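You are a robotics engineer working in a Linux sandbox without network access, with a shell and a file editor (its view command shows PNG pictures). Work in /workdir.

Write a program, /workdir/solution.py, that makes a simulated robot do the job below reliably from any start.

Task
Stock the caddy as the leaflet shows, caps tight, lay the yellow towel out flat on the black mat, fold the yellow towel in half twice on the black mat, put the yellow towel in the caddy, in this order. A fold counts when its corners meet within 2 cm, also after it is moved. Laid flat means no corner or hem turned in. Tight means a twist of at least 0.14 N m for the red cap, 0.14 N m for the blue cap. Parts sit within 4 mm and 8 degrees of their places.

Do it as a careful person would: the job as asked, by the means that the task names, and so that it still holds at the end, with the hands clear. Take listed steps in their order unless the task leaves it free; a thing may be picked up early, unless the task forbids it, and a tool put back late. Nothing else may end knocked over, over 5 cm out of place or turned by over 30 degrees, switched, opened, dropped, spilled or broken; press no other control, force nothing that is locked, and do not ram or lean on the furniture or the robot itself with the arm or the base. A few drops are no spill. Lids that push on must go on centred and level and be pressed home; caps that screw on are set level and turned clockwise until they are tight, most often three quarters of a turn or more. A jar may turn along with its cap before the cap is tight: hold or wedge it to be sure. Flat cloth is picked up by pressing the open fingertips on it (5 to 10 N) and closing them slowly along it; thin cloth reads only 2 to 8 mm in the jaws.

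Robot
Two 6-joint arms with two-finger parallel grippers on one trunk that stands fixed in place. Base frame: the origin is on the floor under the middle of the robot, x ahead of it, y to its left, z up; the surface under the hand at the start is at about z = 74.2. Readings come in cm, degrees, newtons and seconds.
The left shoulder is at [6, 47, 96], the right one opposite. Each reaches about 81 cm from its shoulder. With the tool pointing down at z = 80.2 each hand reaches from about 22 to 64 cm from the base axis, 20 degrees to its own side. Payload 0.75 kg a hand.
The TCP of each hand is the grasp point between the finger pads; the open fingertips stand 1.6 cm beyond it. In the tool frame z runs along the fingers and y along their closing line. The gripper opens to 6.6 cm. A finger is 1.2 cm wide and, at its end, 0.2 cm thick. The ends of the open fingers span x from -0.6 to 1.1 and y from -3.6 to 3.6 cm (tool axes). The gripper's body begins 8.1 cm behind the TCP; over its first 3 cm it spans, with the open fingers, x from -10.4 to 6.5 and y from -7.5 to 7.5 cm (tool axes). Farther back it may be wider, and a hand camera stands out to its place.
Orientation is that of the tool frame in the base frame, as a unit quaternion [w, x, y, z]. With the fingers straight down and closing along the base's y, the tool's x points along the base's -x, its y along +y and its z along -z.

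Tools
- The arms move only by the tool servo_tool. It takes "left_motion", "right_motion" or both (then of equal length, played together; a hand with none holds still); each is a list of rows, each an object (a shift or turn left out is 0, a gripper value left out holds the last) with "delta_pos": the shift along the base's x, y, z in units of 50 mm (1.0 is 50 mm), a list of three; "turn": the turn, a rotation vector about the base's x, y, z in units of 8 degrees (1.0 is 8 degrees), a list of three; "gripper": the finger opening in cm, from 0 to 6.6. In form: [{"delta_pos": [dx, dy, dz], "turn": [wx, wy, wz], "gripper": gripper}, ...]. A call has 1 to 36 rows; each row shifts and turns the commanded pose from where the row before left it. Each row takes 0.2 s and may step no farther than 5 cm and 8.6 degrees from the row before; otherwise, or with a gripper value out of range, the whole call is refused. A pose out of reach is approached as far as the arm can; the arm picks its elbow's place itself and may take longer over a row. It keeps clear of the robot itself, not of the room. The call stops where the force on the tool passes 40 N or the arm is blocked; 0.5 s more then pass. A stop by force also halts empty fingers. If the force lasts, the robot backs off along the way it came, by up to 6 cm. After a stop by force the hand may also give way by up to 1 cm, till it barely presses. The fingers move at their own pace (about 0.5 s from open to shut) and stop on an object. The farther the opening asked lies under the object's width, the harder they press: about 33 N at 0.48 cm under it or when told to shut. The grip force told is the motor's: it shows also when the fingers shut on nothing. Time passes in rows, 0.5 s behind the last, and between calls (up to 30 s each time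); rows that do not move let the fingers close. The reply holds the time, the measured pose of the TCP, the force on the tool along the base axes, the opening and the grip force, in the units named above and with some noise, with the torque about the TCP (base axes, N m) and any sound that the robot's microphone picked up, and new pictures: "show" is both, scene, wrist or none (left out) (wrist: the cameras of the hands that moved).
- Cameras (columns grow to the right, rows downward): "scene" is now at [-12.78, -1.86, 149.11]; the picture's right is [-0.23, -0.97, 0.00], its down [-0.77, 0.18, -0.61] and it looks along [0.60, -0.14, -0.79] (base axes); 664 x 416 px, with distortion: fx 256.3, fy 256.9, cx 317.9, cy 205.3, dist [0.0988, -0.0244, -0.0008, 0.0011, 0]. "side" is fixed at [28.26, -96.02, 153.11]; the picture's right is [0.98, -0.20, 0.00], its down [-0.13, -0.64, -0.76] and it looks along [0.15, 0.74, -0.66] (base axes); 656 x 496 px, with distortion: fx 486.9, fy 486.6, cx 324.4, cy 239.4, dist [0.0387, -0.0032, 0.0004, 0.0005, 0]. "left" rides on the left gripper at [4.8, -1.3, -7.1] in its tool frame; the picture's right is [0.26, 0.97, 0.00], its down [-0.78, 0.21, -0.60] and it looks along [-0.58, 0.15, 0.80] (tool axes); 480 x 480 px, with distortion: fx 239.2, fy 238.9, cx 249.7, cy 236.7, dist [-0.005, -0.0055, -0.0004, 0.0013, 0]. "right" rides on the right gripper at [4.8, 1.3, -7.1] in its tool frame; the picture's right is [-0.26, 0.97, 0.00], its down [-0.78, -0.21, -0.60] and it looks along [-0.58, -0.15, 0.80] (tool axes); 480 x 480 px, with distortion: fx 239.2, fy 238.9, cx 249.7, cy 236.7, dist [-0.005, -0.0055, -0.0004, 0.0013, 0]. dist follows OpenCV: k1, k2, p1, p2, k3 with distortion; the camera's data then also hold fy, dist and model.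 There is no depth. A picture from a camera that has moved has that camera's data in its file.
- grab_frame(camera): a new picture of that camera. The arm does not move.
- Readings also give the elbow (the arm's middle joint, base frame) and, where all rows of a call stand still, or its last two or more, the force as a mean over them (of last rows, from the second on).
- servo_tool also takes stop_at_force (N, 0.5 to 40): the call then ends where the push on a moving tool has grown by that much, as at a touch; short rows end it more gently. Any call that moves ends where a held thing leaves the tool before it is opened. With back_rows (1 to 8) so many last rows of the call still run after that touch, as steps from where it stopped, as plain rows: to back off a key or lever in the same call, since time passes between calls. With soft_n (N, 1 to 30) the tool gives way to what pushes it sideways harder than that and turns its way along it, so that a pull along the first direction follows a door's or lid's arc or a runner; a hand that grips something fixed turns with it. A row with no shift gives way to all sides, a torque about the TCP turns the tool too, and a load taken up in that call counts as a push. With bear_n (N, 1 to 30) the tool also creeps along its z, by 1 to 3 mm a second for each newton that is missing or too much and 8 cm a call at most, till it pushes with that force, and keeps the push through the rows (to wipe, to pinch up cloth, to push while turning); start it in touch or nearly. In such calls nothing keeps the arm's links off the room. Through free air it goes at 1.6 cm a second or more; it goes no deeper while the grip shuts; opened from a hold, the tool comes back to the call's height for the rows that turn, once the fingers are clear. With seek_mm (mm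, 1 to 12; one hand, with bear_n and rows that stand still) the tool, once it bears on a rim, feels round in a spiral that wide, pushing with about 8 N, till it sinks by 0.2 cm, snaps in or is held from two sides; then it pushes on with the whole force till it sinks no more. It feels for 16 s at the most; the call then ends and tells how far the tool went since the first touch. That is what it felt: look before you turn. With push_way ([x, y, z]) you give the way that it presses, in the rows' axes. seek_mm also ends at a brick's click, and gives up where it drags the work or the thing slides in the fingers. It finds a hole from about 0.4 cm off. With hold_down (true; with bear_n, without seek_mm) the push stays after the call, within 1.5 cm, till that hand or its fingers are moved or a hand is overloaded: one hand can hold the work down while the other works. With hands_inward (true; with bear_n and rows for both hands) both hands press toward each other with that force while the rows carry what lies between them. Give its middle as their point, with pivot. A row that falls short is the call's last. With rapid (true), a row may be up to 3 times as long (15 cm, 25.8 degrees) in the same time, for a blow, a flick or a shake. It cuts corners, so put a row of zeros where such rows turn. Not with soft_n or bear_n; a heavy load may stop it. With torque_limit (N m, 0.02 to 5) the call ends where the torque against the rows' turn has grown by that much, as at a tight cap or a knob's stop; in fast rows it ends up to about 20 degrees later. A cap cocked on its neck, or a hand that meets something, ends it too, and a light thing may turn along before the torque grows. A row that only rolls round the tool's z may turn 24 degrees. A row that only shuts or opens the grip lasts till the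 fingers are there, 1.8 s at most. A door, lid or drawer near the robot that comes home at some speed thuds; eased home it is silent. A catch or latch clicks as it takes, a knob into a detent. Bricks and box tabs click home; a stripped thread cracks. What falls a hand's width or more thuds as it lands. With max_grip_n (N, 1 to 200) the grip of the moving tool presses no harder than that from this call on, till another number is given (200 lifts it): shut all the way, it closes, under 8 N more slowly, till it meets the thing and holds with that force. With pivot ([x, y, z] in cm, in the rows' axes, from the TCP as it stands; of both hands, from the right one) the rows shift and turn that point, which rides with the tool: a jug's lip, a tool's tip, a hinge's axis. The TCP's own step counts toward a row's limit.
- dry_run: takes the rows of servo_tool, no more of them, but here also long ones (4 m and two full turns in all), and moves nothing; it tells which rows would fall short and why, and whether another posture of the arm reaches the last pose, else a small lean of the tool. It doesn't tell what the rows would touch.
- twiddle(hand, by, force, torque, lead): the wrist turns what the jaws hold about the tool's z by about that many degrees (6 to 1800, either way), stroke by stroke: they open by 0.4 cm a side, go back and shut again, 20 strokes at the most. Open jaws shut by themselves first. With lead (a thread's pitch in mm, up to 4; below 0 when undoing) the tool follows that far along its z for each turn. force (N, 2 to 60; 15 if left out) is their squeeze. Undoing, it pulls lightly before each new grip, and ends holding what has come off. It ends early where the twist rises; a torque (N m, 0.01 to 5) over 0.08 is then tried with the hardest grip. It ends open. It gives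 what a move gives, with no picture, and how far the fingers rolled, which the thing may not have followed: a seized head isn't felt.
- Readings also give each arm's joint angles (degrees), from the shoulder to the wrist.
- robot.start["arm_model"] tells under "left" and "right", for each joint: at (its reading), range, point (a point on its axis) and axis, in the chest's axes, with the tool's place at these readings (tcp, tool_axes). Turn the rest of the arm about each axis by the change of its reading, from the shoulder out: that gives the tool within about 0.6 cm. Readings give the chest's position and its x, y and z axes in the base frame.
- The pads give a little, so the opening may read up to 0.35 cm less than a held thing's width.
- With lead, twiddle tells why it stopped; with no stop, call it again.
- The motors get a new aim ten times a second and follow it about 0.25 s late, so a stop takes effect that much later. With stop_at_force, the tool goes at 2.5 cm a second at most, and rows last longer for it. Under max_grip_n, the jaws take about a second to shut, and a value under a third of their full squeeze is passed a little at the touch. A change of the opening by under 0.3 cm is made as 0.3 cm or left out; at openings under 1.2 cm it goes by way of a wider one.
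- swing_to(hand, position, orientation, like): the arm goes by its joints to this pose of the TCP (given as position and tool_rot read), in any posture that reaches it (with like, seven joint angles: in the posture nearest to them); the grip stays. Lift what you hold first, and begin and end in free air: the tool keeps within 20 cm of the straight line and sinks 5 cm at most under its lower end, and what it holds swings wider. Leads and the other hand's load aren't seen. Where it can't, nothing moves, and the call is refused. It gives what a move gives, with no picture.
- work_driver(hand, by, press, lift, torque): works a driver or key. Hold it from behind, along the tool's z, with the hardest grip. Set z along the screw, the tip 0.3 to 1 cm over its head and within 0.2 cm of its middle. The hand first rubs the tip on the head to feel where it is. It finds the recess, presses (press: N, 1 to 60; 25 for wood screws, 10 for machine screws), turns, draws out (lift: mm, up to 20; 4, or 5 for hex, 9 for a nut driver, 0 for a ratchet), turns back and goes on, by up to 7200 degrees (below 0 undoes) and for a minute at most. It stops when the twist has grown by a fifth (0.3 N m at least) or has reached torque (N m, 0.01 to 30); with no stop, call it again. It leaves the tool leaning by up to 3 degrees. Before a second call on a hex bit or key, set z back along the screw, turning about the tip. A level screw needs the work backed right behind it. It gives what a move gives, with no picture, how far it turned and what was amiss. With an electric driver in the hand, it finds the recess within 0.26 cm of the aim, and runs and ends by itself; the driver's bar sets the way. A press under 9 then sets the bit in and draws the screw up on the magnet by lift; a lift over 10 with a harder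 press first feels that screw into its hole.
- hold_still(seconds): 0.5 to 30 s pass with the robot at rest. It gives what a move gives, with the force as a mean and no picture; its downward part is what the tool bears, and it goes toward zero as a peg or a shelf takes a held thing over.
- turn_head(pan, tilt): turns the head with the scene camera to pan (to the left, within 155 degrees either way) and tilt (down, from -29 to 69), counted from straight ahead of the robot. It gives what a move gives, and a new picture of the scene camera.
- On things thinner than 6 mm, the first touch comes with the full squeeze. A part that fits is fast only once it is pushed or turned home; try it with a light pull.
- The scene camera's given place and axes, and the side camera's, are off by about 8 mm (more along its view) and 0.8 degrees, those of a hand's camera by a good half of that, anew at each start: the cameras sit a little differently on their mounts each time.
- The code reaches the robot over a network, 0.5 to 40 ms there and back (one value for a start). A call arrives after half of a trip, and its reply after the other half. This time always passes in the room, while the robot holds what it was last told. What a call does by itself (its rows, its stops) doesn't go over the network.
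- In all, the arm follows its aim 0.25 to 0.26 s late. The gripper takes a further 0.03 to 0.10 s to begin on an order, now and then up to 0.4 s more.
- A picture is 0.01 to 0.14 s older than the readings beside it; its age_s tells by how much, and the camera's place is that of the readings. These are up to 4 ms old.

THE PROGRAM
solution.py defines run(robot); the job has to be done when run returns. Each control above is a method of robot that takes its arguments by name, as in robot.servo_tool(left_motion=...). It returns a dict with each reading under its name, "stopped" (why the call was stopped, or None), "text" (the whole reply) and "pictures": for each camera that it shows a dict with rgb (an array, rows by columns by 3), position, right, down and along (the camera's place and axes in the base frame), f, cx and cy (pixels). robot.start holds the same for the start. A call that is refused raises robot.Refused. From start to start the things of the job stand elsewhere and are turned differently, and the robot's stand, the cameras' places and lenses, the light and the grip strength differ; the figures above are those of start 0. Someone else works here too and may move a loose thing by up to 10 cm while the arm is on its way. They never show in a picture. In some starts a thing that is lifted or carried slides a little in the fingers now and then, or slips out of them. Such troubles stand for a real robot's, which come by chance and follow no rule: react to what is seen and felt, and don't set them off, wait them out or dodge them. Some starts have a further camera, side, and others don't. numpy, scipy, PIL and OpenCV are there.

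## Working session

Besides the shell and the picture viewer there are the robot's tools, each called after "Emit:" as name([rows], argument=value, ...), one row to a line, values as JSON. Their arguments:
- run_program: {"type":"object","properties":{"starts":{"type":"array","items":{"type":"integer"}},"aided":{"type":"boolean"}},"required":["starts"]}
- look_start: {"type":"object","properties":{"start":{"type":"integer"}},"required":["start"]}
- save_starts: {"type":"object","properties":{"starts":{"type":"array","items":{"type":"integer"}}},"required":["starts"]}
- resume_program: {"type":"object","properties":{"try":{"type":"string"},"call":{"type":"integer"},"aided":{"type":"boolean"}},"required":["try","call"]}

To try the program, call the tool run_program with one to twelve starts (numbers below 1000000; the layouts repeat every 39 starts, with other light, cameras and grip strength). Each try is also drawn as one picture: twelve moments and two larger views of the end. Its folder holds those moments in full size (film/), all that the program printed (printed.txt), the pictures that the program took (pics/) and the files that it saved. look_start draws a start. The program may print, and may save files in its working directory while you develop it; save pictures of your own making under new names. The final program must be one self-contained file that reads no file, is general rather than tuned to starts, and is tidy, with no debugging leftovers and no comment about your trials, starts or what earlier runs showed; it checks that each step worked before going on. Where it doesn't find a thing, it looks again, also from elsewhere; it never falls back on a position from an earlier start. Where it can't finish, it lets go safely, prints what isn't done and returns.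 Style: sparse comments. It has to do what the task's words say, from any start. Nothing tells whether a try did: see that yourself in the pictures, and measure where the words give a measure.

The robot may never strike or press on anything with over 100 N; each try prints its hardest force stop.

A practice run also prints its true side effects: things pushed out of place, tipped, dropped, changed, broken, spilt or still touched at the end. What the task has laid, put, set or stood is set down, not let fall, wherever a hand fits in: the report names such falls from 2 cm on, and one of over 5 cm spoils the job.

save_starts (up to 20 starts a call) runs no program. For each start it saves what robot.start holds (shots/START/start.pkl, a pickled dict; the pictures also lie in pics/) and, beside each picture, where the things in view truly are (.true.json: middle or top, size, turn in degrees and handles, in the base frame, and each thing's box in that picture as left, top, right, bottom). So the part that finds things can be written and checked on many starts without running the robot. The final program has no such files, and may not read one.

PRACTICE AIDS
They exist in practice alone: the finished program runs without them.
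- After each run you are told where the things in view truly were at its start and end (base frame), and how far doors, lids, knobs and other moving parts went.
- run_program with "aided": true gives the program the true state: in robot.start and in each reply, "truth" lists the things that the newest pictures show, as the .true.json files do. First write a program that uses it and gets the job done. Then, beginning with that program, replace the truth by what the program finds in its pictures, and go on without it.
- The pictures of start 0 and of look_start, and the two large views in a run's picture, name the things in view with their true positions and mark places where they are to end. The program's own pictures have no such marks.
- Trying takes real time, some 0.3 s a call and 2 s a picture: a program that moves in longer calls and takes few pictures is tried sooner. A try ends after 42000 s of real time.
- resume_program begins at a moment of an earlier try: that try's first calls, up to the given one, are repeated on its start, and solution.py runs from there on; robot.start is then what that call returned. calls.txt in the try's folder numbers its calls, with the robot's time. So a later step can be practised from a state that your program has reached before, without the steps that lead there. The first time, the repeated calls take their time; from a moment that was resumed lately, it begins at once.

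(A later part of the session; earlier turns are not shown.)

```bash
cd /workdir; wc -l src/*.py; cat src/50_cloth.py
```

```text
  132 src/10_base.py
  308 src/20_vision.py
  242 src/30_rig.py
  317 src/40_parts.py
  792 src/50_cloth.py
   32 src/90_main.py
 1823 total
# ---------------------------------------------------------------- the towel

TOWEL = 32.0
CLOTH = MAT_TOP + 0.2
NIPPED, CLOSEST = 0.06, 23.0
BAY_SIZE = 21.6
PINCH_FORCE, SLIDE_FORCE = 7, 3
LEAD = 0.6
LAST_START, LAST_ROUND = 1500, 2000
TABLETOP = Chart((16, -72), (76, 58), 0.25)


class Shape:
    """The towel's outline, seen from above."""

    def __init__(self, chart, contour):
        self.cell = chart.cell
        self.rim = np.column_stack([chart.low + contour[:, 0, ::-1] * chart.cell, np.full(len(contour), CLOTH)])
        self.inside = chart.xy[cv2.drawContours(np.zeros(chart.xy.shape[:2], np.uint8), [contour], 0, 1, -1) > 0]
        self.area, self.middle = len(self.inside) * chart.cell ** 2, at_height(self.inside.mean(0), CLOTH)

    def around(self, point, radius=3.5):
        """The bearing into the cloth from a point of its rim, and the angle that it fills there."""
        near = self.inside[np.linalg.norm(self.inside - point[:2], axis=1) < radius]
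        return bearing(near.mean(0) - point[:2]), 360 * len(near) * self.cell ** 2 / (math.pi * radius ** 2)

    def closest(self, point):
        return at_height(self.inside[np.linalg.norm(self.inside - point[:2], axis=1).argmin()], CLOTH)

    def entry(self, point, way):
        """Where the line through `point` along the bearing `way` enters the cloth."""
        offsets = self.rim - point
        aside = abs(offsets @ heading(way + 90))
        depths = offsets[aside < aside.min() + 0.6] @ heading(way)
        return point + np.median(depths[depths < depths.min() + 1.5]) * heading(way)

    def squared(self, point, way, back=3.0):
        """Where the two edges cross that meet near `point`; a corner itself may be curled."""
        for side in (1, -1, 1):
            along, across = way + 45 * side, way - 45 * side
            point = point + (self.entry(point + back * heading(across), along) - point) @ heading(along) * heading(along)
        return point

    def straddled(self, tip, way, width):
        """The middle of the deepest line across a tip on which the cloth is narrower than `width`."""
        along, across = np.array([heading(way)[:2], heading(way + 90)[:2]]) @ (self.inside - tip[:2]).T
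        for depth in np.arange(4.0, 1.6, -0.1):
            band = across[along < depth]
            if np.ptp(band) < width:
                break
        return tip + depth * heading(way) + (band.min() + band.max()) / 2 * heading(way + 90)

    def tip(self, way, near=None, within=4.0):
        """The point of the rim that lies farthest back against the bearing `way`."""
        depth = self.rim @ heading(way)
        if near is not None:
            depth = depth + 3 * np.maximum(np.linalg.norm(self.rim - near, axis=1) - within, 0)
        return self.rim[depth.argmin()]

    def corners(self):
        """Near right, far right, far left and near left, and the bearing of the sides that run ahead."""
        ahead = wrap(cv2.minAreaRect(self.rim[:, :2].astype(np.float32))[2], 90)
        return [self.tip(ahead + 45 + 90 * k) for k in range(4)], ahead

    def stray(self, corners):
        """How far the rim strays from the quadrilateral."""
        polygon = np.array(corners, np.float32)[:, :2].copy()
        return max(abs(cv2.pointPolygonTest(polygon, (float(x), float(y)), True)) for x, y, _ in self.rim)


def spot_towel(view, chart=TABLETOP, z=CLOTH):
    hue = chart.lay(view, view.share["yellow"], z) > 0.5
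    if hue.sum() * chart.cell ** 2 < 3:
        return None
    paint = chart.lay(view, view.field["yellow"], z)
    mask = (hue & (paint > 0.3 * np.median(paint[hue]))).astype(np.uint8)
    return Shape(chart, max(cv2.findContours(mask, cv2.RETR_EXTERNAL, cv2.CHAIN_APPROX_NONE)[0], key=cv2.contourArea))


def top_corner(view, tip, way):
    """The topmost of the corners that lie at `tip`: the thin shadows of its edges fence it in."""
    middle, z = tip + 5 * heading(way), CLOTH + 0.3
    chart = Chart(middle - 8, middle + 8, 0.05)
    light, paint = np.log(chart.lay(view, view.rgb[..., :2].sum(2), z) + 8), chart.lay(view, view.field["yellow"], z)
    free, disc = paint > 0.3 * np.percentile(paint, 85), cv2.getStructuringElement(cv2.MORPH_ELLIPSE, (11, 11))
    for axis, (blur_x, blur_y), size in ((0, (4, 1), (11, 1)), (1, (1, 4), (1, 11))):
        smooth = cv2.GaussianBlur(light, (0, 0), blur_x, sigmaY=blur_y)
        free &= (cv2.morphologyEx(smooth, cv2.MORPH_BLACKHAT, np.ones(size)) < 0.035) & (abs(np.gradient(smooth, axis=axis)) < 0.04)
    patches = cv2.connectedComponents(cv2.erode(free.astype(np.uint8), disc))[1]
    seeds = patches[(chart.distance(tip + 9 * heading(way)) < 2.5) & (patches > 0)]
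    if not seeds.size:
        raise Failure("the towel's corners are not in sight")
    top = chart.xy[cv2.dilate((patches == np.bincount(seeds).argmax()).astype(np.uint8), disc) > 0]
    return at_height(top[(top @ heading(way)[:2]).argmin()], CLOTH)


class Hold:
    """A pinch at a point of the rim: at a "tip", a "square" corner or an "edge". `way` leads from there into the cloth.

    The inner finger stands `depth` in along the bearing `into`; the outer one pushes the rim up against it."""

    def __init__(self, point, way, kind="tip", into=None, depth=2.8, aside=0.0, yaw=None, lean=6, step=0.125):
        self.point, self.way, self.kind, self.lean = point, way, kind, lean
        self.into = way if into is None else into
        self.yaw = self.into + 90 if yaw is None else yaw
        self.grip, self.opening, self.step, self.push = depth * heading(self.into) + aside, depth + 0.9, step, 0.0

    def deepen(self):
        self.grip, self.opening, self.step = self.grip + 0.6 * heading(self.into), self.opening + 0.8, 1.5 * self.step + 0.06

    def dip(self, opening):
        """The tilt that has the outer finger on the mat while the inner one stands on the layers."""
        return min(math.degrees(self.step / opening), 12)

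    def middle(self):
        return self.point + self.grip - self.opening / 2 * heading(self.into)

    def standing(self, arm):
        return arm.standing(self.middle() - 0.2 * UP, self.yaw, self.lean, self.into, self.dip(self.opening))

    def pose(self, arm):
        pose = self.standing(arm)[0]
        if pose is None:
            raise Failure(f"the {arm.name} hand can't reach the towel")
        return pose

    def find(self, view, within=3.5):
        shape = spot_towel(view, Chart(self.point - within - 6, self.point + within + 6, 0.1))
        if shape is None:
            raise Failure("the towel is not where it was")
        point = shape.entry(self.point, self.way) if self.kind == "edge" else shape.tip(self.way, self.point, within)
        if self.kind == "square":
            point = min(shape.squared(point, self.way), point, key=lambda one: span(one, point) > 2)
        if self.kind == "stack":
            self.grip = shape.straddled(point, self.way, self.opening - 0.2) - 0.6 * heading(self.way) - point
        if span(point, self.point) > within + 2:
            raise Failure("the towel is not where it was")
        note("find", self.kind, point, point - self.point, wrap(shape.around(point)[0] - self.way), shape.around(point)[1], self.grip)  #dbg
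        self.point = point


class Tuck(Hold):
    """A pinch that closes across the way into the cloth, and gathers all layers into a ridge.

    At a "stack" of corners both fingers stand on the mat; a "heap" is taken wherever the fingers come down."""

    def __init__(self, point, way, kind, depth, opening, lean=6):
        super().__init__(point, way, kind, way + 90, yaw=way, lean=lean, step=0.0)
        self.grip, self.opening = depth * heading(way), opening

    def deepen(self):
        self.grip, self.opening = self.grip + 0.5 * heading(self.way), min(self.opening + 0.8, WIDE_OPEN)
        self.push += 1.2 * (self.kind == "stack")

    def middle(self):
        return self.point + self.grip

    def find(self, view, within=3.5):
        if self.kind != "heap":
            super().find(view, within)


class Stroke(namedtuple("Stroke", "corner way distance")):
    """One finger holds the cloth `distance` behind a corner; the other wipes the corner out along the bearing `way`."""

    def pose(self, arm):
        point = self.corner - self.distance * heading(self.way) - 0.2 * UP
        pose, cost = arm.standing(point, self.way - 90 * arm.side, into=self.way, dip=1.5)
        return pose if cost < 45 and arm.joints(pose.shifted(4 * heading(self.way)))[2] > 40 else None


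def fingertips(arm):
    return arm.pose.at(TIP)


class Folder:
    def __init__(self, rig, mat):
        self.rig, self.mat = rig, mat
        self.near = mat.p[0] - MAT_SIZE[0] / 2
        self.held, self.slants, self.tried = {}, {}, []
        self.layered, self.bay = False, None
        self.doubts = []

    def verify(self, good, fault):
        """A fault calls for a new start, as long as there is time for one."""
        note("verify", good, fault, clock())  #dbg
        if not good and clock() > OPT["again"]: return self.doubts.append(fault)  #dbg
        if not good and self.rig.clock < LAST_START:
            raise Failure(fault)
        self.doubts += [fault] * (not good)

    def holding(self, arm, point, turn):
        return arm.facing(point, 0, turn, TIP, self.slants.get(arm, 0 * UP))

    def survey(self):
        shape = self.rig.search(spot_towel, "towel")
        report("survey", shape)  #dbg
        return shape

    def glance(self):
        shape = spot_towel(self.rig.overview())
        if shape is None:
            raise Failure("the towel is not in sight")
        report("glance", shape)  #dbg
        return shape

    def sweep(self, ways, dips, width, force, steps):
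        """Bears down and takes the jaws to `width`, while the finger on the side that `ways` points to stands still."""
        rig, left = self.rig, steps
        while left > 0:
            rows = {}
            for arm, way in ways.items():
                side = arm.pose.R[:, 1] * np.sign(arm.pose.R[:, 1] @ heading(way))
                roll = np.cross(side, UP) * np.clip(dips[arm] - math.degrees(side[2]), -8, 8) / steps
                side = at_height(side, 0)
                widths = np.linspace(arm.width, max(width, 1.3), left + 1).tolist() + [0.0] * (width == 0)
                shift, out = side * (arm.width - width) / 2, heading(arm.outward(arm.read.p))
                slack = at_height(arm.read.p - arm.aim.p + 0.15 * unit(shift) + 0.4 * out * np.clip(2 * unit(shift) @ out, -1, 1), 0)
                rows[arm] = [{"delta_pos": (slack / 5).tolist()}, {"delta_pos": [0, 0, 0]}] + [
                    {"delta_pos": (side * (before - after) / 10).tolist(), "turn": (roll / 8 * (after > 0)).tolist(), "gripper": after}
                    for before, after in zip(widths, widths[1:])] + [{"gripper": width}]
                arm.aim = arm.aim.nudged(np.r_[slack + shift, left * roll])
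            was = {arm: fingertips(arm) + arm.width / 2 * heading(way) for arm, way in ways.items()}  #dbg
            reply = rig.play(rows, bear_n=force, push_way=DOWN, max_grip_n=200)
            note("sweep", *(arm.width for arm in ways), "anchor slid", *(fingertips(arm) + arm.width / 2 * heading(way) - was[arm] for arm, way in ways.items()), (reply["stopped"] or "")[:60])  #dbg
            cut_short = reply["stopped"] and "limit" not in reply["stopped"]
            left = left - 1 if cut_short and any(abs(arm.width - width) > 0.9 for arm in ways) else 0

    def gather(self, arms):
        for _ in range(3):
            if self.rig.jaws(arms, 0, 0, bear_n=PINCH_FORCE, push_way=DOWN, max_grip_n=200)["stopped"] is None:
                return

    def touch(self, goals, force):
        self.rig.steer({arm: goal.raised(3) for arm, goal in goals.items()}, step=2.0)
        self.rig.descend(goals, 1.4, 0.5)
        self.rig.press(goals, force, 4)
        note("pressed", *(arm.pose.to(goal)[:3] for arm, goal in goals.items()), *(fingertips(arm) for arm in goals))  #dbg

    def creep(self, arm, shift):
        """Moves the fingertips by `shift` while they bear down."""
        end = fingertips(arm) + shift
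        for _ in range(5):
            shift = at_height(end - fingertips(arm), 0)
            if norm(shift) < 0.2:
                break
            count = 1 + math.ceil(norm(shift) / 0.7)
            arm.aim = arm.aim.shifted(shift)
            self.rig.play({arm: [{"delta_pos": (shift / count / 5).tolist()}] * count}, bear_n=SLIDE_FORCE, push_way=DOWN)
            note("crept", shift, end - fingertips(arm), arm.aim.p - arm.read.p)  #dbg

    def pinch(self, holds):
        rig, missing = self.rig, dict(holds)
        self.slants = {arm: slant for arm, slant in self.slants.items() if arm in self.held}
        for _ in range(3):
            rig.travel({arm: hold.pose(arm).raised(7) for arm, hold in missing.items()}, 88, grip=WIDE_OPEN)
            for arm, hold in missing.items():
                hold.find(rig.look(arm))
            rig.play({arm: [{"gripper": hold.opening}] for arm, hold in missing.items()})
            self.touch({arm: hold.pose(arm) for arm, hold in missing.items()}, PINCH_FORCE)
            for arm, hold in missing.items():
                self.creep(arm, hold.push * heading(hold.way))
            grips = {arm: hold.grip + at_height(fingertips(arm) - hold.middle(), 0) for arm, hold in missing.items()}
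            if any(isinstance(hold, Tuck) for hold in missing.values()):
                self.gather(missing)
            else:
                self.sweep({arm: hold.into for arm, hold in missing.items()}, {arm: hold.dip(2.0) for arm, hold in missing.items()}, 0, PINCH_FORCE - 1, 3)
            was = [LOG[-1]["reply"][arm.name + "_finger_force"] for arm in missing]  #dbg
            rig.jaws(missing, 0, 0, max_grip_n=22)
            note("squeeze", *was, *(LOG[-1]["reply"][arm.name + "_finger_force"] for arm in missing))  #dbg
            for arm in missing: snap(rig, arm, "shut")  #dbg
            lifted = {arm: [arm.pose.raised(3)] for arm in missing}
            for _ in range(2):
                with suppress(Failure):
                    rig.move(lifted, step=0.8)
                    break
            for arm, hold in list(missing.items()):
                note("grip", grips[arm], arm.width, LOG[-1]["reply"][arm.name + "_finger_force"])  #dbg
                if 2 * NIPPED < arm.width < 1.4:
                    missing.pop(arm).grip = grips[arm]
                    self.held[arm] = fingertips(arm), wrap(bearing(arm.pose.R[:, 1]) - 90 - arm.outward(hold.point))
                else:
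                    hold.deepen()
            if not missing:
                return
        raise Failure("the towel doesn't come into the fingers")

    def iron(self, strokes):
        goals = {arm: stroke.pose(arm) for arm, stroke in strokes.items()}
< truncated lines 298-559 >
...  far = near = 0
                opened = min(sides) > TOWEL - 6 and shape.area > 0.92 * TOWEL ** 2 and shape.stray(corners) < 3
                if opened:
                    far, near = self.tidy(corners, ahead)
                    shape, corners, ahead, sides = self.state()
                smooth = min(sides) > TOWEL - 2 and shape.stray(corners) < 1.75 and shape.area > 1.03 * TOWEL ** 2
                note("judged", opened, smooth, far, near)  #dbg
                if opened and clock() > late: smooth, far, near = True, 0, 0; note("LATE")  #dbg
                flat = smooth and max(far, near) < 1
                if opened and (flat or last) and self.on_mat(corners) and abs(ahead) < 12:
                    self.doubts += ["the towel didn't lie quite flat"] * (not flat)
                    return corners, ahead
                if last:
                    break
                holds = self.hems(corners, ahead, (-90, 90))
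                reached = all(hold.standing(arm)[1] < 60 for arm, hold in holds.items())
                lays += 1
                if sides[0] < CLOSEST + 1 or shape.area < 0.7 * TOWEL ** 2 or not reached or lays > (7 if opened else 3):
                    lays = 0
                    self.spread(shape)
                elif near > 1.2 or (max(far, near) > 1 and self.on_mat(corners)) or sides[0] < TOWEL - 3:
                    self.pinch({arm: Hold(hold.point, hold.way, yaw=hold.way - 90 * arm.side, depth=2.4) for arm, hold in holds.items()})
                    self.lay_away(shape.middle)
                else:
                    self.pinch(holds)
                    self.lay_out(shape.middle, y)
            except Failure as failure:
                note("FAIL", failure)  #dbg
                self.drop()
                if last:
                    break
        raise Failure("the towel doesn't come to lie flat")

    def folded(self, sizes):
        """Gives the corners and the bearing of the towel, if it lies on the mat as a rectangle of these sides."""
        shape, corners, ahead, sides = self.state()
        if abs(sides - np.tile(sizes, 2)).max() > 4.5 or shape.stray(corners) > 3.2 or not self.on_mat(corners):
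            raise Failure("the fold is not even")
        return corners, ahead

    def drape(self, grips, middle, ahead, angle, line, length):
        """Hangs the towel from each hand's (offset, yaw), turns it by `angle`, draws its lower half onto the mat with
        the hem at `line`, and brings the held edge back toward that hem. So the held corners need not turn over."""
        was, way, ways = heading(ahead), heading(ahead + angle), {}
        start, end = middle + 14 * was, line - 7 * way
        legs = [(-7, length + 3)] * 3 + [(-6, length - 0.5), (3, length - 3), (11, length - 6.5), (22, 16.5),
                                         (20, 12), (15, 12), (7.5, 6)]
        for arm, (offset, yaw) in grips.items():
            ways[arm] = [(middle + offset + 6 * was + 14 * UP, yaw)]
            ways[arm] += [(start + (end - start) * k + rot(0, 0, k * angle) @ offset + (length + 3) * UP, yaw + k * angle)
                          for k in (0, 0.25, 0.5, 0.75)]
            ways[arm] += [(line + rot(0, 0, angle) @ offset + by * way + height * UP, yaw + angle) for by, height in legs]
        self.lead({arm: stops[:8] for arm, stops in ways.items()}, 3.0)
        snap(self.rig, None, "hang")  #dbg
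        self.lead({arm: stops[8:13] for arm, stops in ways.items()}, 2.0)
        snap(self.rig, None, "drawn")  #dbg
        self.lead({arm: stops[13:] for arm, stops in ways.items()}, 2.0)
        snap(self.rig, None, "over")  #dbg

    def fold_once(self, corners, ahead):
        """Leaves a strip that runs ahead, with the corners on its right.

        The top half lies ahead by LEAD, which it makes up for on the inside of the second fold."""
        holds, across = self.hems(corners, ahead, (-90, -90)), heading(ahead + 90)
        self.pinch(holds)
        self.layered = True
        first, second = (hold.point for hold in holds.values())
        middle, line = (first + second) / 2, vec(max(self.near + 20, 46.5), min(self.mat.p[1] + 5.5, -17), CLOTH)
        grips = {arm: (hold.point - middle + (hold.grip @ across) * across, hold.yaw) for arm, hold in holds.items()}
        self.drape(grips, middle, ahead, 90 - ahead, line, TOWEL - 0.8)
        near, far = (Hold(line + vec(0.8, -2.6, 0) + rot(0, 0, 90 - ahead) @ (hold.point - middle), hold.way + 90 - ahead, "square")
                     for hold in holds.values())
        near.find(self.rig.look(self.rig.left), 4.5)
        far.find(self.rig.look(self.rig.right), 4.5)
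        turn = rot(0, 0, bearing(near.point - far.point) - bearing(first - second))
        ends = {arm: (near.point + far.point) / 2 + vec(LEAD, 0, 0) + turn @ (hold.point + hold.grip - 0.3 * heading(ahead) - middle) for arm, hold in holds.items()}
        note("ends", *ends.values())  #dbg
        self.lead({arm: [(at_height(end, CLOTH + 2.2), 0)] for arm, end in ends.items()}, 1.5)
        self.release(*holds, at=ends, rise=0.9, lift=5.0)
        self.rig.park(self.rig.left)
        for mark, inset, way in ((far, -0.8, -75), (near, 0.8, -105)):
            self.iron({self.rig.right: Stroke(mark.point + vec(LEAD + inset, 0, 0), way, 4.2)})
            goal, top = mark.point + vec(0.7 * LEAD, 0.5, 0), top_corner(self.rig.look(self.rig.right), mark.point, mark.way)
            note("@first", top - goal, top, towel())  #dbg
            if abs(top[1] - goal[1]) > 1.0:
                self.slide(top, vec(top[0], goal[1], CLOTH), mark.way)
                top = self.sight(mark.point, mark.way)[0]
                note("@first", top - goal, top, towel())  #dbg
            self.verify(span(top, goal) < 2.0, "the corners of the first fold don't meet")

    def take_corners(self, arm, hold):
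        """Lifts the corners that lie on each other in one pinch, and gives the place where they lay."""
        for _ in range(3):
            self.pinch({arm: hold})
            start = at_height(self.held[arm][0], CLOTH)
            self.lead({arm: [(start + 5 * heading(hold.way) + 6.5 * UP, None)]}, 2.0)
            view, chart = self.rig.look(arm), Chart(start - 3, start + 3, 0.1)
            left_behind = chart.lay(view, view.share["yellow"], CLOTH)[chart.distance(start - 0.8 * heading(hold.way)) < 1.8].mean()
            note("@peeled", left_behind, start, towel())  #dbg
            if left_behind < 0.03:
                return start
            self.lead({arm: [(start + 2 * UP, None)]}, 2.0)
            if isinstance(hold, Tuck):
                self.release(arm, at={arm: start}, rise=0.6, opening=5.0)
                self.pat(start, hold.way)
            else:
                self.release(arm, at={arm: start}, rise=0.9, lift=5.0)
                self.iron({arm: Stroke(hold.point + 1.5 * heading(hold.into + 90), hold.into + 190, 5.2)})
            hold.deepen()
        raise Failure("the lowest corner doesn't come into the fingers")

    def sight(self, corner, way):
        """Of the corners that lie on each other near `corner`: the topmost, and where their outer edges cross."""
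        arm = self.rig.right
        pose = arm.facing(corner + heading(way) + 7 * UP, 0, np.clip(wrap(way - arm.outward(corner)), -140, 140), TIP)
        self.rig.travel({arm: pose}, 82, grip=WIDE_OPEN)
        view, outermost, outline = self.rig.look(arm), Hold(corner, way), Hold(corner, way, "square")
        outermost.find(view)
        outline.find(view)
        top = top_corner(view, outermost.point, way)
        note("@sight", "right", top, outline.point, outermost.point, towel())  #dbg
        return top, outline.point

    def pat(self, point, yaw):
        """Presses the ridge that a tuck has left flat."""
        arm = self.rig.right
        goal = arm.standing(point + 0.4 * UP, yaw, 0)[0]
        self.rig.travel({arm: goal.raised(5)}, 82, grip=0)
        self.touch({arm: goal}, 8)
        self.rig.press([arm], 8, 6)
        self.rig.move({arm: [arm.pose.raised(6)]}, step=2.0)
        snap(self.rig, arm, "patted")  #dbg

    def crease(self, start, way, inward):
        """Presses half a towel's length of a fold, from `start` along the bearing `way`. A crease keeps the layers in register."""
        rig, arm, along = self.rig, self.rig.right, heading(way)
        middle = start + TOWEL / 4 * along
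        yaw = arm.outward(middle) + wrap(inward - arm.outward(middle), 180)
        rig.travel({arm: arm.facing(middle + 9 * UP, 0, yaw - arm.outward(middle), TIP)}, 84, grip=WIDE_OPEN)
        shape = spot_towel(rig.look(arm), Chart(middle - 14, middle + 14, 0.1), CLOTH + 0.5)
        if shape is None:
            raise Failure("the towel is not where it was")
        for by in (-3.3, 3.3, 0):
            one, other = (shape.entry(middle + (by + aside) * along, inward) for aside in (-3, 3))
            point = at_height((one + other) / 2 + 0.2 * heading(inward), CLOTH + 0.2)
            goal, cost = arm.standing(point, yaw + np.clip(wrap(bearing(other - one) - way), -8, 8), 0)
            if cost < 35:
                rig.steer({arm: goal.raised(3)}, step=3.0)
                rig.descend({arm: goal}, 1.6, 0.5)
                rig.press([arm], 12, 7)
                note("creased", point, fingertips(arm) - point, cost)  #dbg
                if not by: snap(rig, arm, "crease")  #dbg
                rig.move({arm: [arm.pose.raised(3.2)]}, step=3.0)

    def slide(self, tip, goal, way):
        """Draws the top half with the fingertips, so that its corner goes from `tip` to `goal`; the fold rolls along."""
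        rig, arm = self.rig, self.rig.right
        pose = arm.standing(tip + 3.5 * heading(way) + 0.3 * UP, arm.outward(tip), 0)[0]
        if pose is None:
            raise Failure("the right hand can't reach the towel")
        rig.travel({arm: pose.raised(5)}, 80, grip=0)
        self.touch({arm: pose}, SLIDE_FORCE)
        self.creep(arm, goal - tip)
        rig.command({arm: [Pose(arm.read.p, arm.aim.R), Pose(arm.read.p + 6 * UP, arm.aim.R)]}, step=2.0)

    def turn_over(self, corners, ahead):
        """Takes the near end of the strip over onto the far one, and gives the far corner.

        The hands work close together, so they lean apart."""
        rig, (left, right) = self.rig, self.rig.arms
        along, across, middle = heading(ahead), heading(ahead + 90), np.mean(corners, 0)
        pair = Hold(corners[0], ahead + 45, "square", ahead, 3.3, 2.6 * across, ahead + 90, step=0.25)
        spine = Hold(corners[3], ahead - 45, "tip", ahead, 2.4, -1.0 * across, ahead - 90, 33, 0.25)
        start = self.take_corners(right, pair)
        self.slants[right] = 34 * across
        self.lead({right: [(start + 3 * UP, ahead + 90)]})
        rig.steer({right: self.holding(right, *self.held[right])})
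        snap(self.rig, right, "leant")  #dbg
        self.pinch({left: spine})
        self.slants[left] = -self.slants[right]
        apart, draw = max((spine.point + spine.grip - start) @ across - 1, 10.0), (max(self.near + 5, 33) - middle[0]) * along
        mark, start = Hold(corners[1] + draw, ahead + 135, "square"), start + ((middle + draw - start) @ along) * along

        def over(point):
            return {left: [(point + apart * across + 0.7 * along, ahead - 90)], right: [(point, ahead + 90)]}

        for by, height in ((-10.5, 10.5), (-5, 12), (1, 12), (TOWEL / 2 - 6.5, 5.5)):
            self.lead(over(start + by * along + height * UP), 2.0)
        mark.find(rig.look(right))
        end = mark.point + (pair.grip @ across + 0.35) * across - (pair.grip @ along + 0.6) * along
        note("@end", mark.point, pair.grip, end, apart, towel())  #dbg
        self.lead(over(end + 3.5 * UP), 1.5)
        self.release(left, rise=1.6, lift=5.0)
        self.guide({left: fingertips(left) + vec(0, 10, 4)})
        rig.park(left)
        self.slants = {}
        self.lead({right: [(end + 3 * UP, ahead + 90)]}, 1.5)
        self.release(right, at={right: end}, rise=1.3, lift=5.0)
        return mark.point

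    def fold_again(self, corners, ahead):
        """Leaves a square with all four corners at its far right. The inner layer reaches a little farther than the top one."""
        along, across, way = heading(ahead), heading(ahead + 90), ahead + 135
        for by in (TOWEL / 2, 0):
            self.crease(corners[3] + by * along, ahead, ahead - 90)
        self.pat(corners[1] + 1.5 * heading(way), ahead + 45)
        snap(self.rig, self.rig.right, "creased")  #dbg
        lower = self.turn_over(corners, ahead)
        goal = lower - 1.0 * along + 0.3 * across
        for distance in (4.6, 6.0):
            self.iron({self.rig.right: Stroke(goal + 1.0 * across, ahead - 20, distance)})
            top, outline = self.sight(lower, way)
            if (top - goal) @ heading(way) < 2.2:
                break
        self.pat(top + 0.8 * heading(way), ahead + 45)
        top, outline = self.sight(lower, way)
        for _ in range(2):
            if 1.2 < span(top, goal) < 5 and (span(top, outline) < 2.4 or span(outline, lower) < 1):
                self.slide(top, top + 0.8 * (goal - top), way)
                top, outline = self.sight(lower, way)
        note("errors", span(top, goal), span(top, outline), span(outline, lower))  #dbg
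        self.verify(span(top, goal) < 1.5 and span(top, outline) < 2.3 and span(outline, lower) < 1.6,
                    "the corners of the second fold don't meet")

    def stow(self, corners, ahead, bay):
        """Carries the towel by all four corners at once, and lays it down along a diagonal of the bay."""
        arm, way, slope = self.rig.right, ahead + 135, bay.R @ heading(-135)
        start, self.bay = self.take_corners(arm, Tuck(corners[1], way, "stack", 2.4, WIDE_OPEN, 0)), bay
        yaw = arm.outward(start) + self.held[arm][1] + wrap(bearing(-slope) - way)
        self.lead({arm: [(start + 9 * heading(way) + 27 * UP, None)]}, 2.0)
        self.lead({arm: [(bay.p - 9 * slope + height * UP, yaw) for height in (27, 22, 22)]}, 2.0)
        snap(self.rig, None, "hang")  #dbg
        self.lead({arm: [(bay.p + by * slope + height * UP, yaw) for by, height in ((-8, 20), (-2, 17), (3.5, 12), (7.5, 6), (9, 2.2))]}, 1.5)
        self.release(arm, rise=0.9, opening=5.0)
        self.pat(bay.p + 9 * slope, yaw)
        top, outline = self.sight(bay.p + 11.5 * slope, bearing(-slope))
        self.rig.travel({arm: arm.facing(bay.p + 3 * slope, 0, 30 * arm.side, vec(2, 0, 20))}, 88, grip=WIDE_OPEN); snap(self.rig, arm, "bay")  #dbg
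        shape = self.rig.search(lambda view: spot_towel(view, z=CADDY_TOP), "towel")
        reach = abs(bay.local(shape.rim)[:, :2]).max()
        note("@stowed", shape.area, bay.local(shape.middle), reach, span(top, outline), towel())  #dbg
        self.verify(reach < BAY_SIZE / 2 + 1.5 and 0.12 < shape.area / TOWEL ** 2 < 0.31 and span(top, outline) < 2.6,
                    "the towel doesn't lie evenly folded in the caddy")
```

```bash
cd /workdir; sed -n 296,562p src/50_cloth.py; cat src/90_main.py
```

```text
        for arm in goals: snap(self.rig, arm, "ironed")  #dbg

    def lead(self, ways, step=3.0):
        """Leads the fingertips that hold the towel along straight legs, given as (point, yaw)."""
        paths = {arm: [] for arm in ways}
        for stops in zip(*ways.values()):
            excess = sum(heading(arm.outward(point)) * max(norm(point - arm.shoulder) - FULL_REACH, 0)
                         for arm, (point, _) in zip(ways, stops))
            stops = [(point - excess, yaw) for point, yaw in stops]
            turns = {arm: self.held[arm][1] if yaw is None else np.clip(wrap(yaw - arm.outward(point)), -150, 150)
                     for arm, (point, yaw) in zip(ways, stops)}
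            count = max(1, *(math.ceil(max(norm(point - self.held[arm][0]) / step, abs(turns[arm] - self.held[arm][1]) / 40))
                             for arm, (point, _) in zip(ways, stops)))
            for arm, (point, _) in zip(ways, stops):
                (start, was), turn = self.held[arm], turns[arm]
                paths[arm] += [self.holding(arm, start + (point - start) * k, was + (turn - was) * k)
                               for k in np.arange(1, count + 1) / count]
                self.held[arm] = point, turn
        self.rig.move(paths, step=4.9)
        note("led", *(fingertips(arm) for arm in ways), *(arm.width for arm in self.held))  #dbg
        if not all(NIPPED < arm.width < 1.4 for arm in self.held):
            raise Failure("the towel is not in the fingers")

    def release(self, *arms, at=None, rise=0.4, lift=7.0, opening=2.2):
        rig = self.rig
        goals = {arm: self.holding(arm, at_height((at or {}).get(arm, self.held[arm][0]), MAT_TOP + rise), self.held[arm][1])
                 for arm in arms}
        rig.descend(goals, 0.8, 0.0)
        if at:
            rig.settle(goals, 0.3, 2)
        for arm in arms: snap(rig, arm, "down")  #dbg
        rig.jaws(arms, *sorted({min(opening, 2.2), opening}))
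        note("open", *(fingertips(arm) - goal.at(TIP) for arm, goal in goals.items()))  #dbg
        for arm in arms:
            del self.held[arm]
        self.guide({arm: goal.at(TIP) + lift * UP for arm, goal in goals.items()})
        for arm in arms: snap(rig, arm, "freed")  #dbg

    def guide(self, points):
        """Takes empty fingertips to these points and keeps the way that they face."""
        self.rig.steer({arm: self.holding(arm, point, wrap(bearing(arm.pose.R[:, 1]) - 90 - arm.outward(point)))
                        for arm, point in points.items()}, step=2.0)

    def drop(self):
        """After a failure: whatever is still held is lowered onto the table and let go."""
        self.held = {arm: (fingertips(arm), turn) for arm, (_, turn) in self.held.items() if arm.width > NIPPED}
        with suppress(Failure):
            if any(point[2] > CLOTH + 9 for point, _ in self.held.values()):
                middle = np.mean([point for point, _ in self.held.values()], 0)
                spot = vec(np.clip(middle[0], self.near + 16, self.near + 24), np.clip(middle[1], self.mat.p[1] - 6, 20), 0)
                self.lead({arm: [(at_height(point, CLOTH + 46), None), (at_height(point + spot - middle, CLOTH + 46), None),
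                                 (at_height(point + spot - middle, CLOTH + 3), None)] for arm, (point, _) in self.held.items()}, 4.0)
        with suppress(Failure):
            if self.held:
                self.release(*self.held, rise=1.5)
        self.held = {}
        self.rig.jaws(self.rig.arms, 3.0)

    def trail(self, arm, hold):
        """Hangs the towel from one hand and draws it out across the table, so that a corner trails."""
        (point, turn), x = self.held[arm], self.near + 14
        start, yaw = vec(x, -14 * arm.side, CLOTH + 47), arm.outward(point) + turn - hold.way - 90 * arm.side
        self.lead({arm: [(0.75 * at_height(point, CLOTH + 26) + 0.25 * at_height(start, CLOTH + 26), None),
                         (start, yaw), (start, None)]}, 4.5)
        snap(self.rig, None, "hang")  #dbg
        self.lead({arm: [(vec(x, 8 * arm.side, CLOTH + 32), yaw), (vec(x, 31 * arm.side, CLOTH + 11), yaw)]})
        shape = self.glance()
        tail = shape.tip(90 * arm.side)
        note("kite", norm(fingertips(arm) - tail), tail, *shape.around(tail))  #dbg
        if norm(fingertips(arm) - tail) > 1.5 * TOWEL:
            raise Failure("the towel is not in the fingers")
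        return shape, tail

    def beside(self, arm, shape, tail):
        """A hold on one of the edges that meet at the tail."""
        count, options = len(shape.rim), []
        for step in (1, -1):
            rim = shape.rim[(np.linalg.norm(shape.rim - tail, axis=1).argmin() + step * np.arange(count)) % count]
            rim = rim[:(np.linalg.norm(rim - tail, axis=1) > 9.5).argmax() + 1]
            bend = abs(np.cross(unit(rim[-1] - rim[0]), rim - rim[0])[:, 2]).max()
            hold = Tuck(rim[-1], shape.around(rim[-1])[0], "edge", 1.3, 4.4)
            options.append((hold.standing(arm)[1] + 25 * bend - 2 * rim[-1][0], step, hold))
            note("beside", rim[-1], bend, options[-1][0])  #dbg
        return min(options)[2]

    def hang(self, start, way, length, body, square=True):
        """Lifts the towel by both hands and hangs it taut over `start`, across `way`; `square` turns the pads along it."""
        left, right = (self.held[arm][0] for arm in self.rig.arms)
        line, across, apart = bearing(left - right), wrap(way, 180) + 90, np.clip(span(left, right) - 1, CLOSEST, 27.5)
        swing, rise, ways = wrap(across - line), 0.375 * (left + right) + 0.25 * body, {}
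        for arm, (point, turn) in self.held.items():
            yaw, outward = arm.outward(point) + turn, arm.outward(start + heading(across) * arm.side * apart / 2)
            change = swing + square * wrap(line - yaw, 180)
            change -= 180 * np.sign(yaw + change - outward) * (abs(yaw + change - outward) > 175)
            note("hang", arm.name, turn, change - swing, swing, yaw + change - outward)  #dbg
            self.slants[arm] = 3 * (apart - 27.5) * arm.side * heading(across)
            ways[arm] = [(at_height(rise + (start - rise) * k, CLOTH + height) + heading(line + swing * k) * arm.side * apart / 2,
                          yaw + (0.2 + 0.8 * k) * change) for k, height in ((0, 15), (0.3, length), (0.65, length + 4), (1, length + 4))]
        self.lead(ways, 4.0)
        self.stretch(heading(across), TOWEL - 2.5 if square else TOWEL + 6)

    def stretch(self, across, limit):
        """Parts the hands till the towel holds them back, then eases off."""
        (left, right), lags = self.rig.arms, []
        for _ in range(14):
            self.rig.command({arm: [arm.aim.shifted(0.6 * arm.side * across)] for arm in self.held})
            lags.append((left.aim.p - left.read.p - right.aim.p + right.read.p) @ across)
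            pull, apart = lags[-1] - min(lags), span(fingertips(left), fingertips(right))
            note("stretch", apart, lags[-1])  #dbg
            if pull > 0.45 or apart > limit:
                break
        middle, apart = (self.held[left][0] + self.held[right][0]) / 2, max(apart - pull - 0.2, CLOSEST)
        self.lead({arm: [(middle + across * arm.side * apart / 2, None)] for arm in self.held})
        snap(self.rig, None, "hang")  #dbg

    def lay(self, start, way, length, drag):
        """Lays the hanging towel down from `start` along the bearing `way`, and draws it that way all the while."""
        middle = sum(point for point, _ in self.held.values()) / 2
        legs = [(length * k * (2 - k) + drag * k, max(length * (1 - k), 2)) for k in (0.02, 0.15, 0.3, 0.5, 0.7, 0.85, 1)]
        ways = {arm: [(at_height(point - middle + start + by * heading(way), CLOTH + height), arm.outward(point) + turn) for by, height in legs]
                for arm, (point, turn) in self.held.items()}
        self.lead(ways, 2.5)
        return {arm: stops[-1][0] for arm, stops in ways.items()}

    def lay_away(self, body):
        """Lays the towel away from the robot, which turns it over."""
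        start = vec(self.near + 3, 0, CLOTH)
        self.hang(start, 0, TOWEL - 1, body)
        self.lay(start, 0, TOWEL - 1, min(6, 35 - start[0]))
        self.release(*self.rig.arms, rise=0.9, lift=5)

    def lay_out(self, body, y):
        """Lays the towel toward the robot."""
        start = vec(min(self.near + TOWEL + 10.5, 69.5), y, CLOTH)
        self.hang(start, 180, TOWEL - 1, body)
        self.release(*self.rig.arms, at=self.lay(start, 180, TOWEL - 1, 6), rise=0.8, lift=5)

    def nearest(self, point):
        return min(self.rig.arms, key=lambda arm: span(point, arm.shoulder))

    def first_hold(self, shape):
        """A tip of the heap; or the middle of a folded towel, where only the top layer comes up."""
        stowed, options = self.bay and span(shape.closest(self.bay.p), self.bay.p) < 5, []
        if stowed or self.layered:
            point, self.layered = shape.closest(self.bay.p if stowed else shape.middle), False
            return self.nearest(point), Tuck(point + 0.7 * UP, self.nearest(point).outward(point), "heap", 0, 5.0)
        for point in shape.rim[::4]:
            arm, (way, angle) = self.nearest(point), shape.around(point)
            cost = angle + 6 * max(span(point, arm.shoulder) - 58, 0) + 60 * sum(span(point, other) < 3 for other in self.tried)
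            options.append((cost - 4 * span(point, shape.middle), len(options), arm, point, way))
        arm, point, way = min(options)[2:]
        self.tried.append(point)
        return arm, Tuck(point, way, "tip", 2.2, 4.4)

    def spread(self, shape):
        """Gets two neighbouring corners into the hands, and lays the towel open by them."""
        rig = self.rig
        arm, hold = self.first_hold(shape)
        for swaps in range(4):
            other = rig.arms[arm is rig.left]
            self.pinch({arm: hold})
            shape, tail = self.trail(arm, hold)
            if swaps and norm(fingertips(arm) - tail) > 42 - 3 * swaps:
                break
            self.lead({arm: [(vec(self.near + 14, 26 * arm.side, CLOTH + 2), None)]})
            self.release(arm)
            rig.park(arm)
            way = shape.around(tail)[0]
            hold = Hold(tail, way, yaw=way + 90 * other.side)
            arm = other if hold.standing(other)[1] < 70 else arm
        else:
            raise Failure("no corner of the towel is found")
        self.pinch({other: self.beside(other, shape, tail)})
        start, way = vec(self.near + 5, 7 * other.side, CLOTH), -12 * other.side
        self.hang(start, way, 0.8 * TOWEL, shape.middle, square=False)
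        self.lay(start, way, 0.8 * TOWEL, 4)
        self.release(other)
        rig.park(other)
        shape = self.glance()
        corner = shape.tip(way)
        note("second", corner, *shape.around(corner), norm(corner - fingertips(arm)))  #dbg
        if not CLOSEST < norm(corner - fingertips(arm)) < TOWEL + 5:
            raise Failure("the towel doesn't open")
        way = shape.around(corner)[0]
        self.pinch({other: Hold(corner, way, yaw=way - 90 * other.side)})
        self.lay_away(shape.middle)

    def hems(self, corners, ahead, yaws):
        return {arm: Hold(corner, ahead - 45 * arm.side, "square", ahead, 2.2, 1.2 * heading(ahead - 90 * arm.side), ahead + yaw)
                for arm, corner, yaw in zip(self.rig.arms, (corners[3], corners[0]), yaws)}

    def on_mat(self, corners):
        return all((abs(self.mat.local(corner)[:2]) < vec(*MAT_SIZE) / 2 + 0.4).all() for corner in corners)

    def inspect(self, corners):
        """For each hand's (corner, bearing into the cloth): where the corner belongs, and the cloth's nearest point."""
        self.rig.travel({arm: arm.facing(corner + 3 * heading(way), 0, 30 * arm.side, vec(1, 0, 15))
                         for arm, (corner, way) in corners.items()}, 88, grip=WIDE_OPEN)
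        found = {}
        for arm, (corner, way) in corners.items():
            shape = spot_towel(self.rig.look(arm), Chart(corner - 13, corner + 13, 0.1))
            if shape is None:
                raise Failure("the towel is not where it was")
            ideal = shape.squared(corner, way, 5.5)
            nearest = shape.rim[np.linalg.norm(shape.rim - ideal, axis=1).argmin()]
            found[arm] = ideal, nearest if (nearest - ideal) @ heading(way) > 0 else ideal
            note("inspect", arm.name, ideal, span(*found[arm]), shape.around(shape.tip(way, ideal), 2.5)[1], towel())  #dbg
        return found

    def tidy(self, corners, ahead):
        """Wipes out the corners that are turned in; gives by how much the far ones and the near ones still are."""
        worst = []
        for pair in ((2, 1), (3, 0)):
            ways = {arm: ahead + 45 + 90 * k for arm, k in zip(self.rig.arms, pair)}
            found, strokes = self.inspect({arm: (corners[k], ways[arm]) for arm, k in zip(ways, pair)}), {}
            for arm, (ideal, nearest) in found.items():
                gap, way = span(ideal, nearest), ways[arm] + 180
                stroke = Stroke(ideal, way + np.clip(wrap(bearing(ideal - nearest) - way), -20, 20), max(2 * gap + 1.2, 3.5))
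                if 0.8 < gap < 4 and stroke.pose(arm):
                    strokes[arm] = stroke
            if strokes:
                self.iron(strokes)
                found.update(self.inspect({arm: (stroke.corner, ways[arm]) for arm, stroke in strokes.items()}))
            worst.append(max(span(*points) for points in found.values()))
        return worst

    def unhem(self, corners, ahead, sides):
        """Wipes outward at both ends of the side hems, of which one lies turned in."""
        for corner, length, inward, outward in zip(corners, sides[[0, 2, 2, 0]], (0, 180, 180, 0), (-90, -90, 90, 90)):
            stroke = Stroke(corner + 2.2 * heading(ahead + inward), ahead + outward, min(TOWEL + 1.5 - length, 6.5))
            able = [arm for arm in self.rig.arms if stroke.pose(arm)]
            if able and length < TOWEL - 2:
                arm = min(able, key=lambda one: span(corner, one.shoulder))
                self.iron({arm: stroke})
                self.rig.park(arm)

    def state(self):
        shape = self.survey()
        corners, ahead = shape.corners()
        sides = vec(*(span(corners[k - 1], corners[k]) for k in range(4)))
        note("state", shape.area, ahead, sides, shape.stray(corners), self.on_mat(corners), clock(), *(corner[:2] for corner in corners))  #dbg
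        return shape, corners, ahead, sides

    def flatten(self):
        """Gives the corners and the bearing of the towel, once it lies flat on the mat."""
        lays, y = 0, np.clip(-8, self.mat.p[1] - 3, self.mat.p[1] + 3)
        late = clock() + OPT["late"]  #dbg
        for rounds_left in range(24, -1, -1):
            last = not rounds_left or self.rig.clock > LAST_ROUND
            last = last or clock() > late + 100  #dbg
            try:
                shape, corners, ahead, sides = self.state()
                if CLOSEST + 2 < max(sides[::2]) < TOWEL - 2 < min(sides[1::2]) and shape.stray(corners) < 2.5:
                    self.unhem(corners, ahead, sides)
                    shape, corners, ahead, sides = self.state()
                far = near = 0
                opened = min(sides) > TOWEL - 6 and shape.area > 0.92 * TOWEL ** 2 and shape.stray(corners) < 3
                if opened:
                    far, near = self.tidy(corners, ahead)
                    shape, corners, ahead, sides = self.state()
                smooth = min(sides) > TOWEL - 2 and shape.stray(corners) < 1.75 and shape.area > 1.03 * TOWEL ** 2
                note("judged", opened, smooth, far, near)  #dbg
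                if opened and clock() > late: smooth, far, near = True, 0, 0; note("LATE")  #dbg
                flat = smooth and max(far, near) < 1
                if opened and (flat or last) and self.on_mat(corners) and abs(ahead) < 12:
                    self.doubts += ["the towel didn't lie quite flat"] * (not flat)
                    return corners, ahead
# ---------------------------------------------------------------- the job

def fold_and_stow(folder, stocker):
    """Gives what is left in doubt."""
    while True:
        try:
            folder.doubts.clear()
            folder.fold_once(*folder.flatten())
            folder.fold_again(*folder.folded((TOWEL / 2, TOWEL)))
            folder.stow(*folder.folded((TOWEL / 2, TOWEL / 2)), stocker.bay())
            return folder.doubts
        except Failure as failure:
            note("FAIL", failure)  #dbg
            folder.drop()
            if clock() > OPT["again"]: raise  #dbg
            if folder.rig.clock > LAST_START:
                raise


def run(robot):
    rig, undone = Rig(robot), ["stocking the caddy", "laying out, folding and stowing the towel"]
    try:
        mat = rig.calibrate()
        stocker = Stocker(rig, mat)
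        stocker.stock()
        undone.pop(0)
        doubts = fold_and_stow(Folder(rig, mat), stocker)
        print(f"Not done: {'; '.join(doubts)}." if doubts else "Done.")
    except (Failure, robot.Refused) as failure:
        print(f"Not done: {', '.join(undone)} ({failure}).")
    with suppress(Failure, robot.Refused):
        rig.park(*rig.arms)
```

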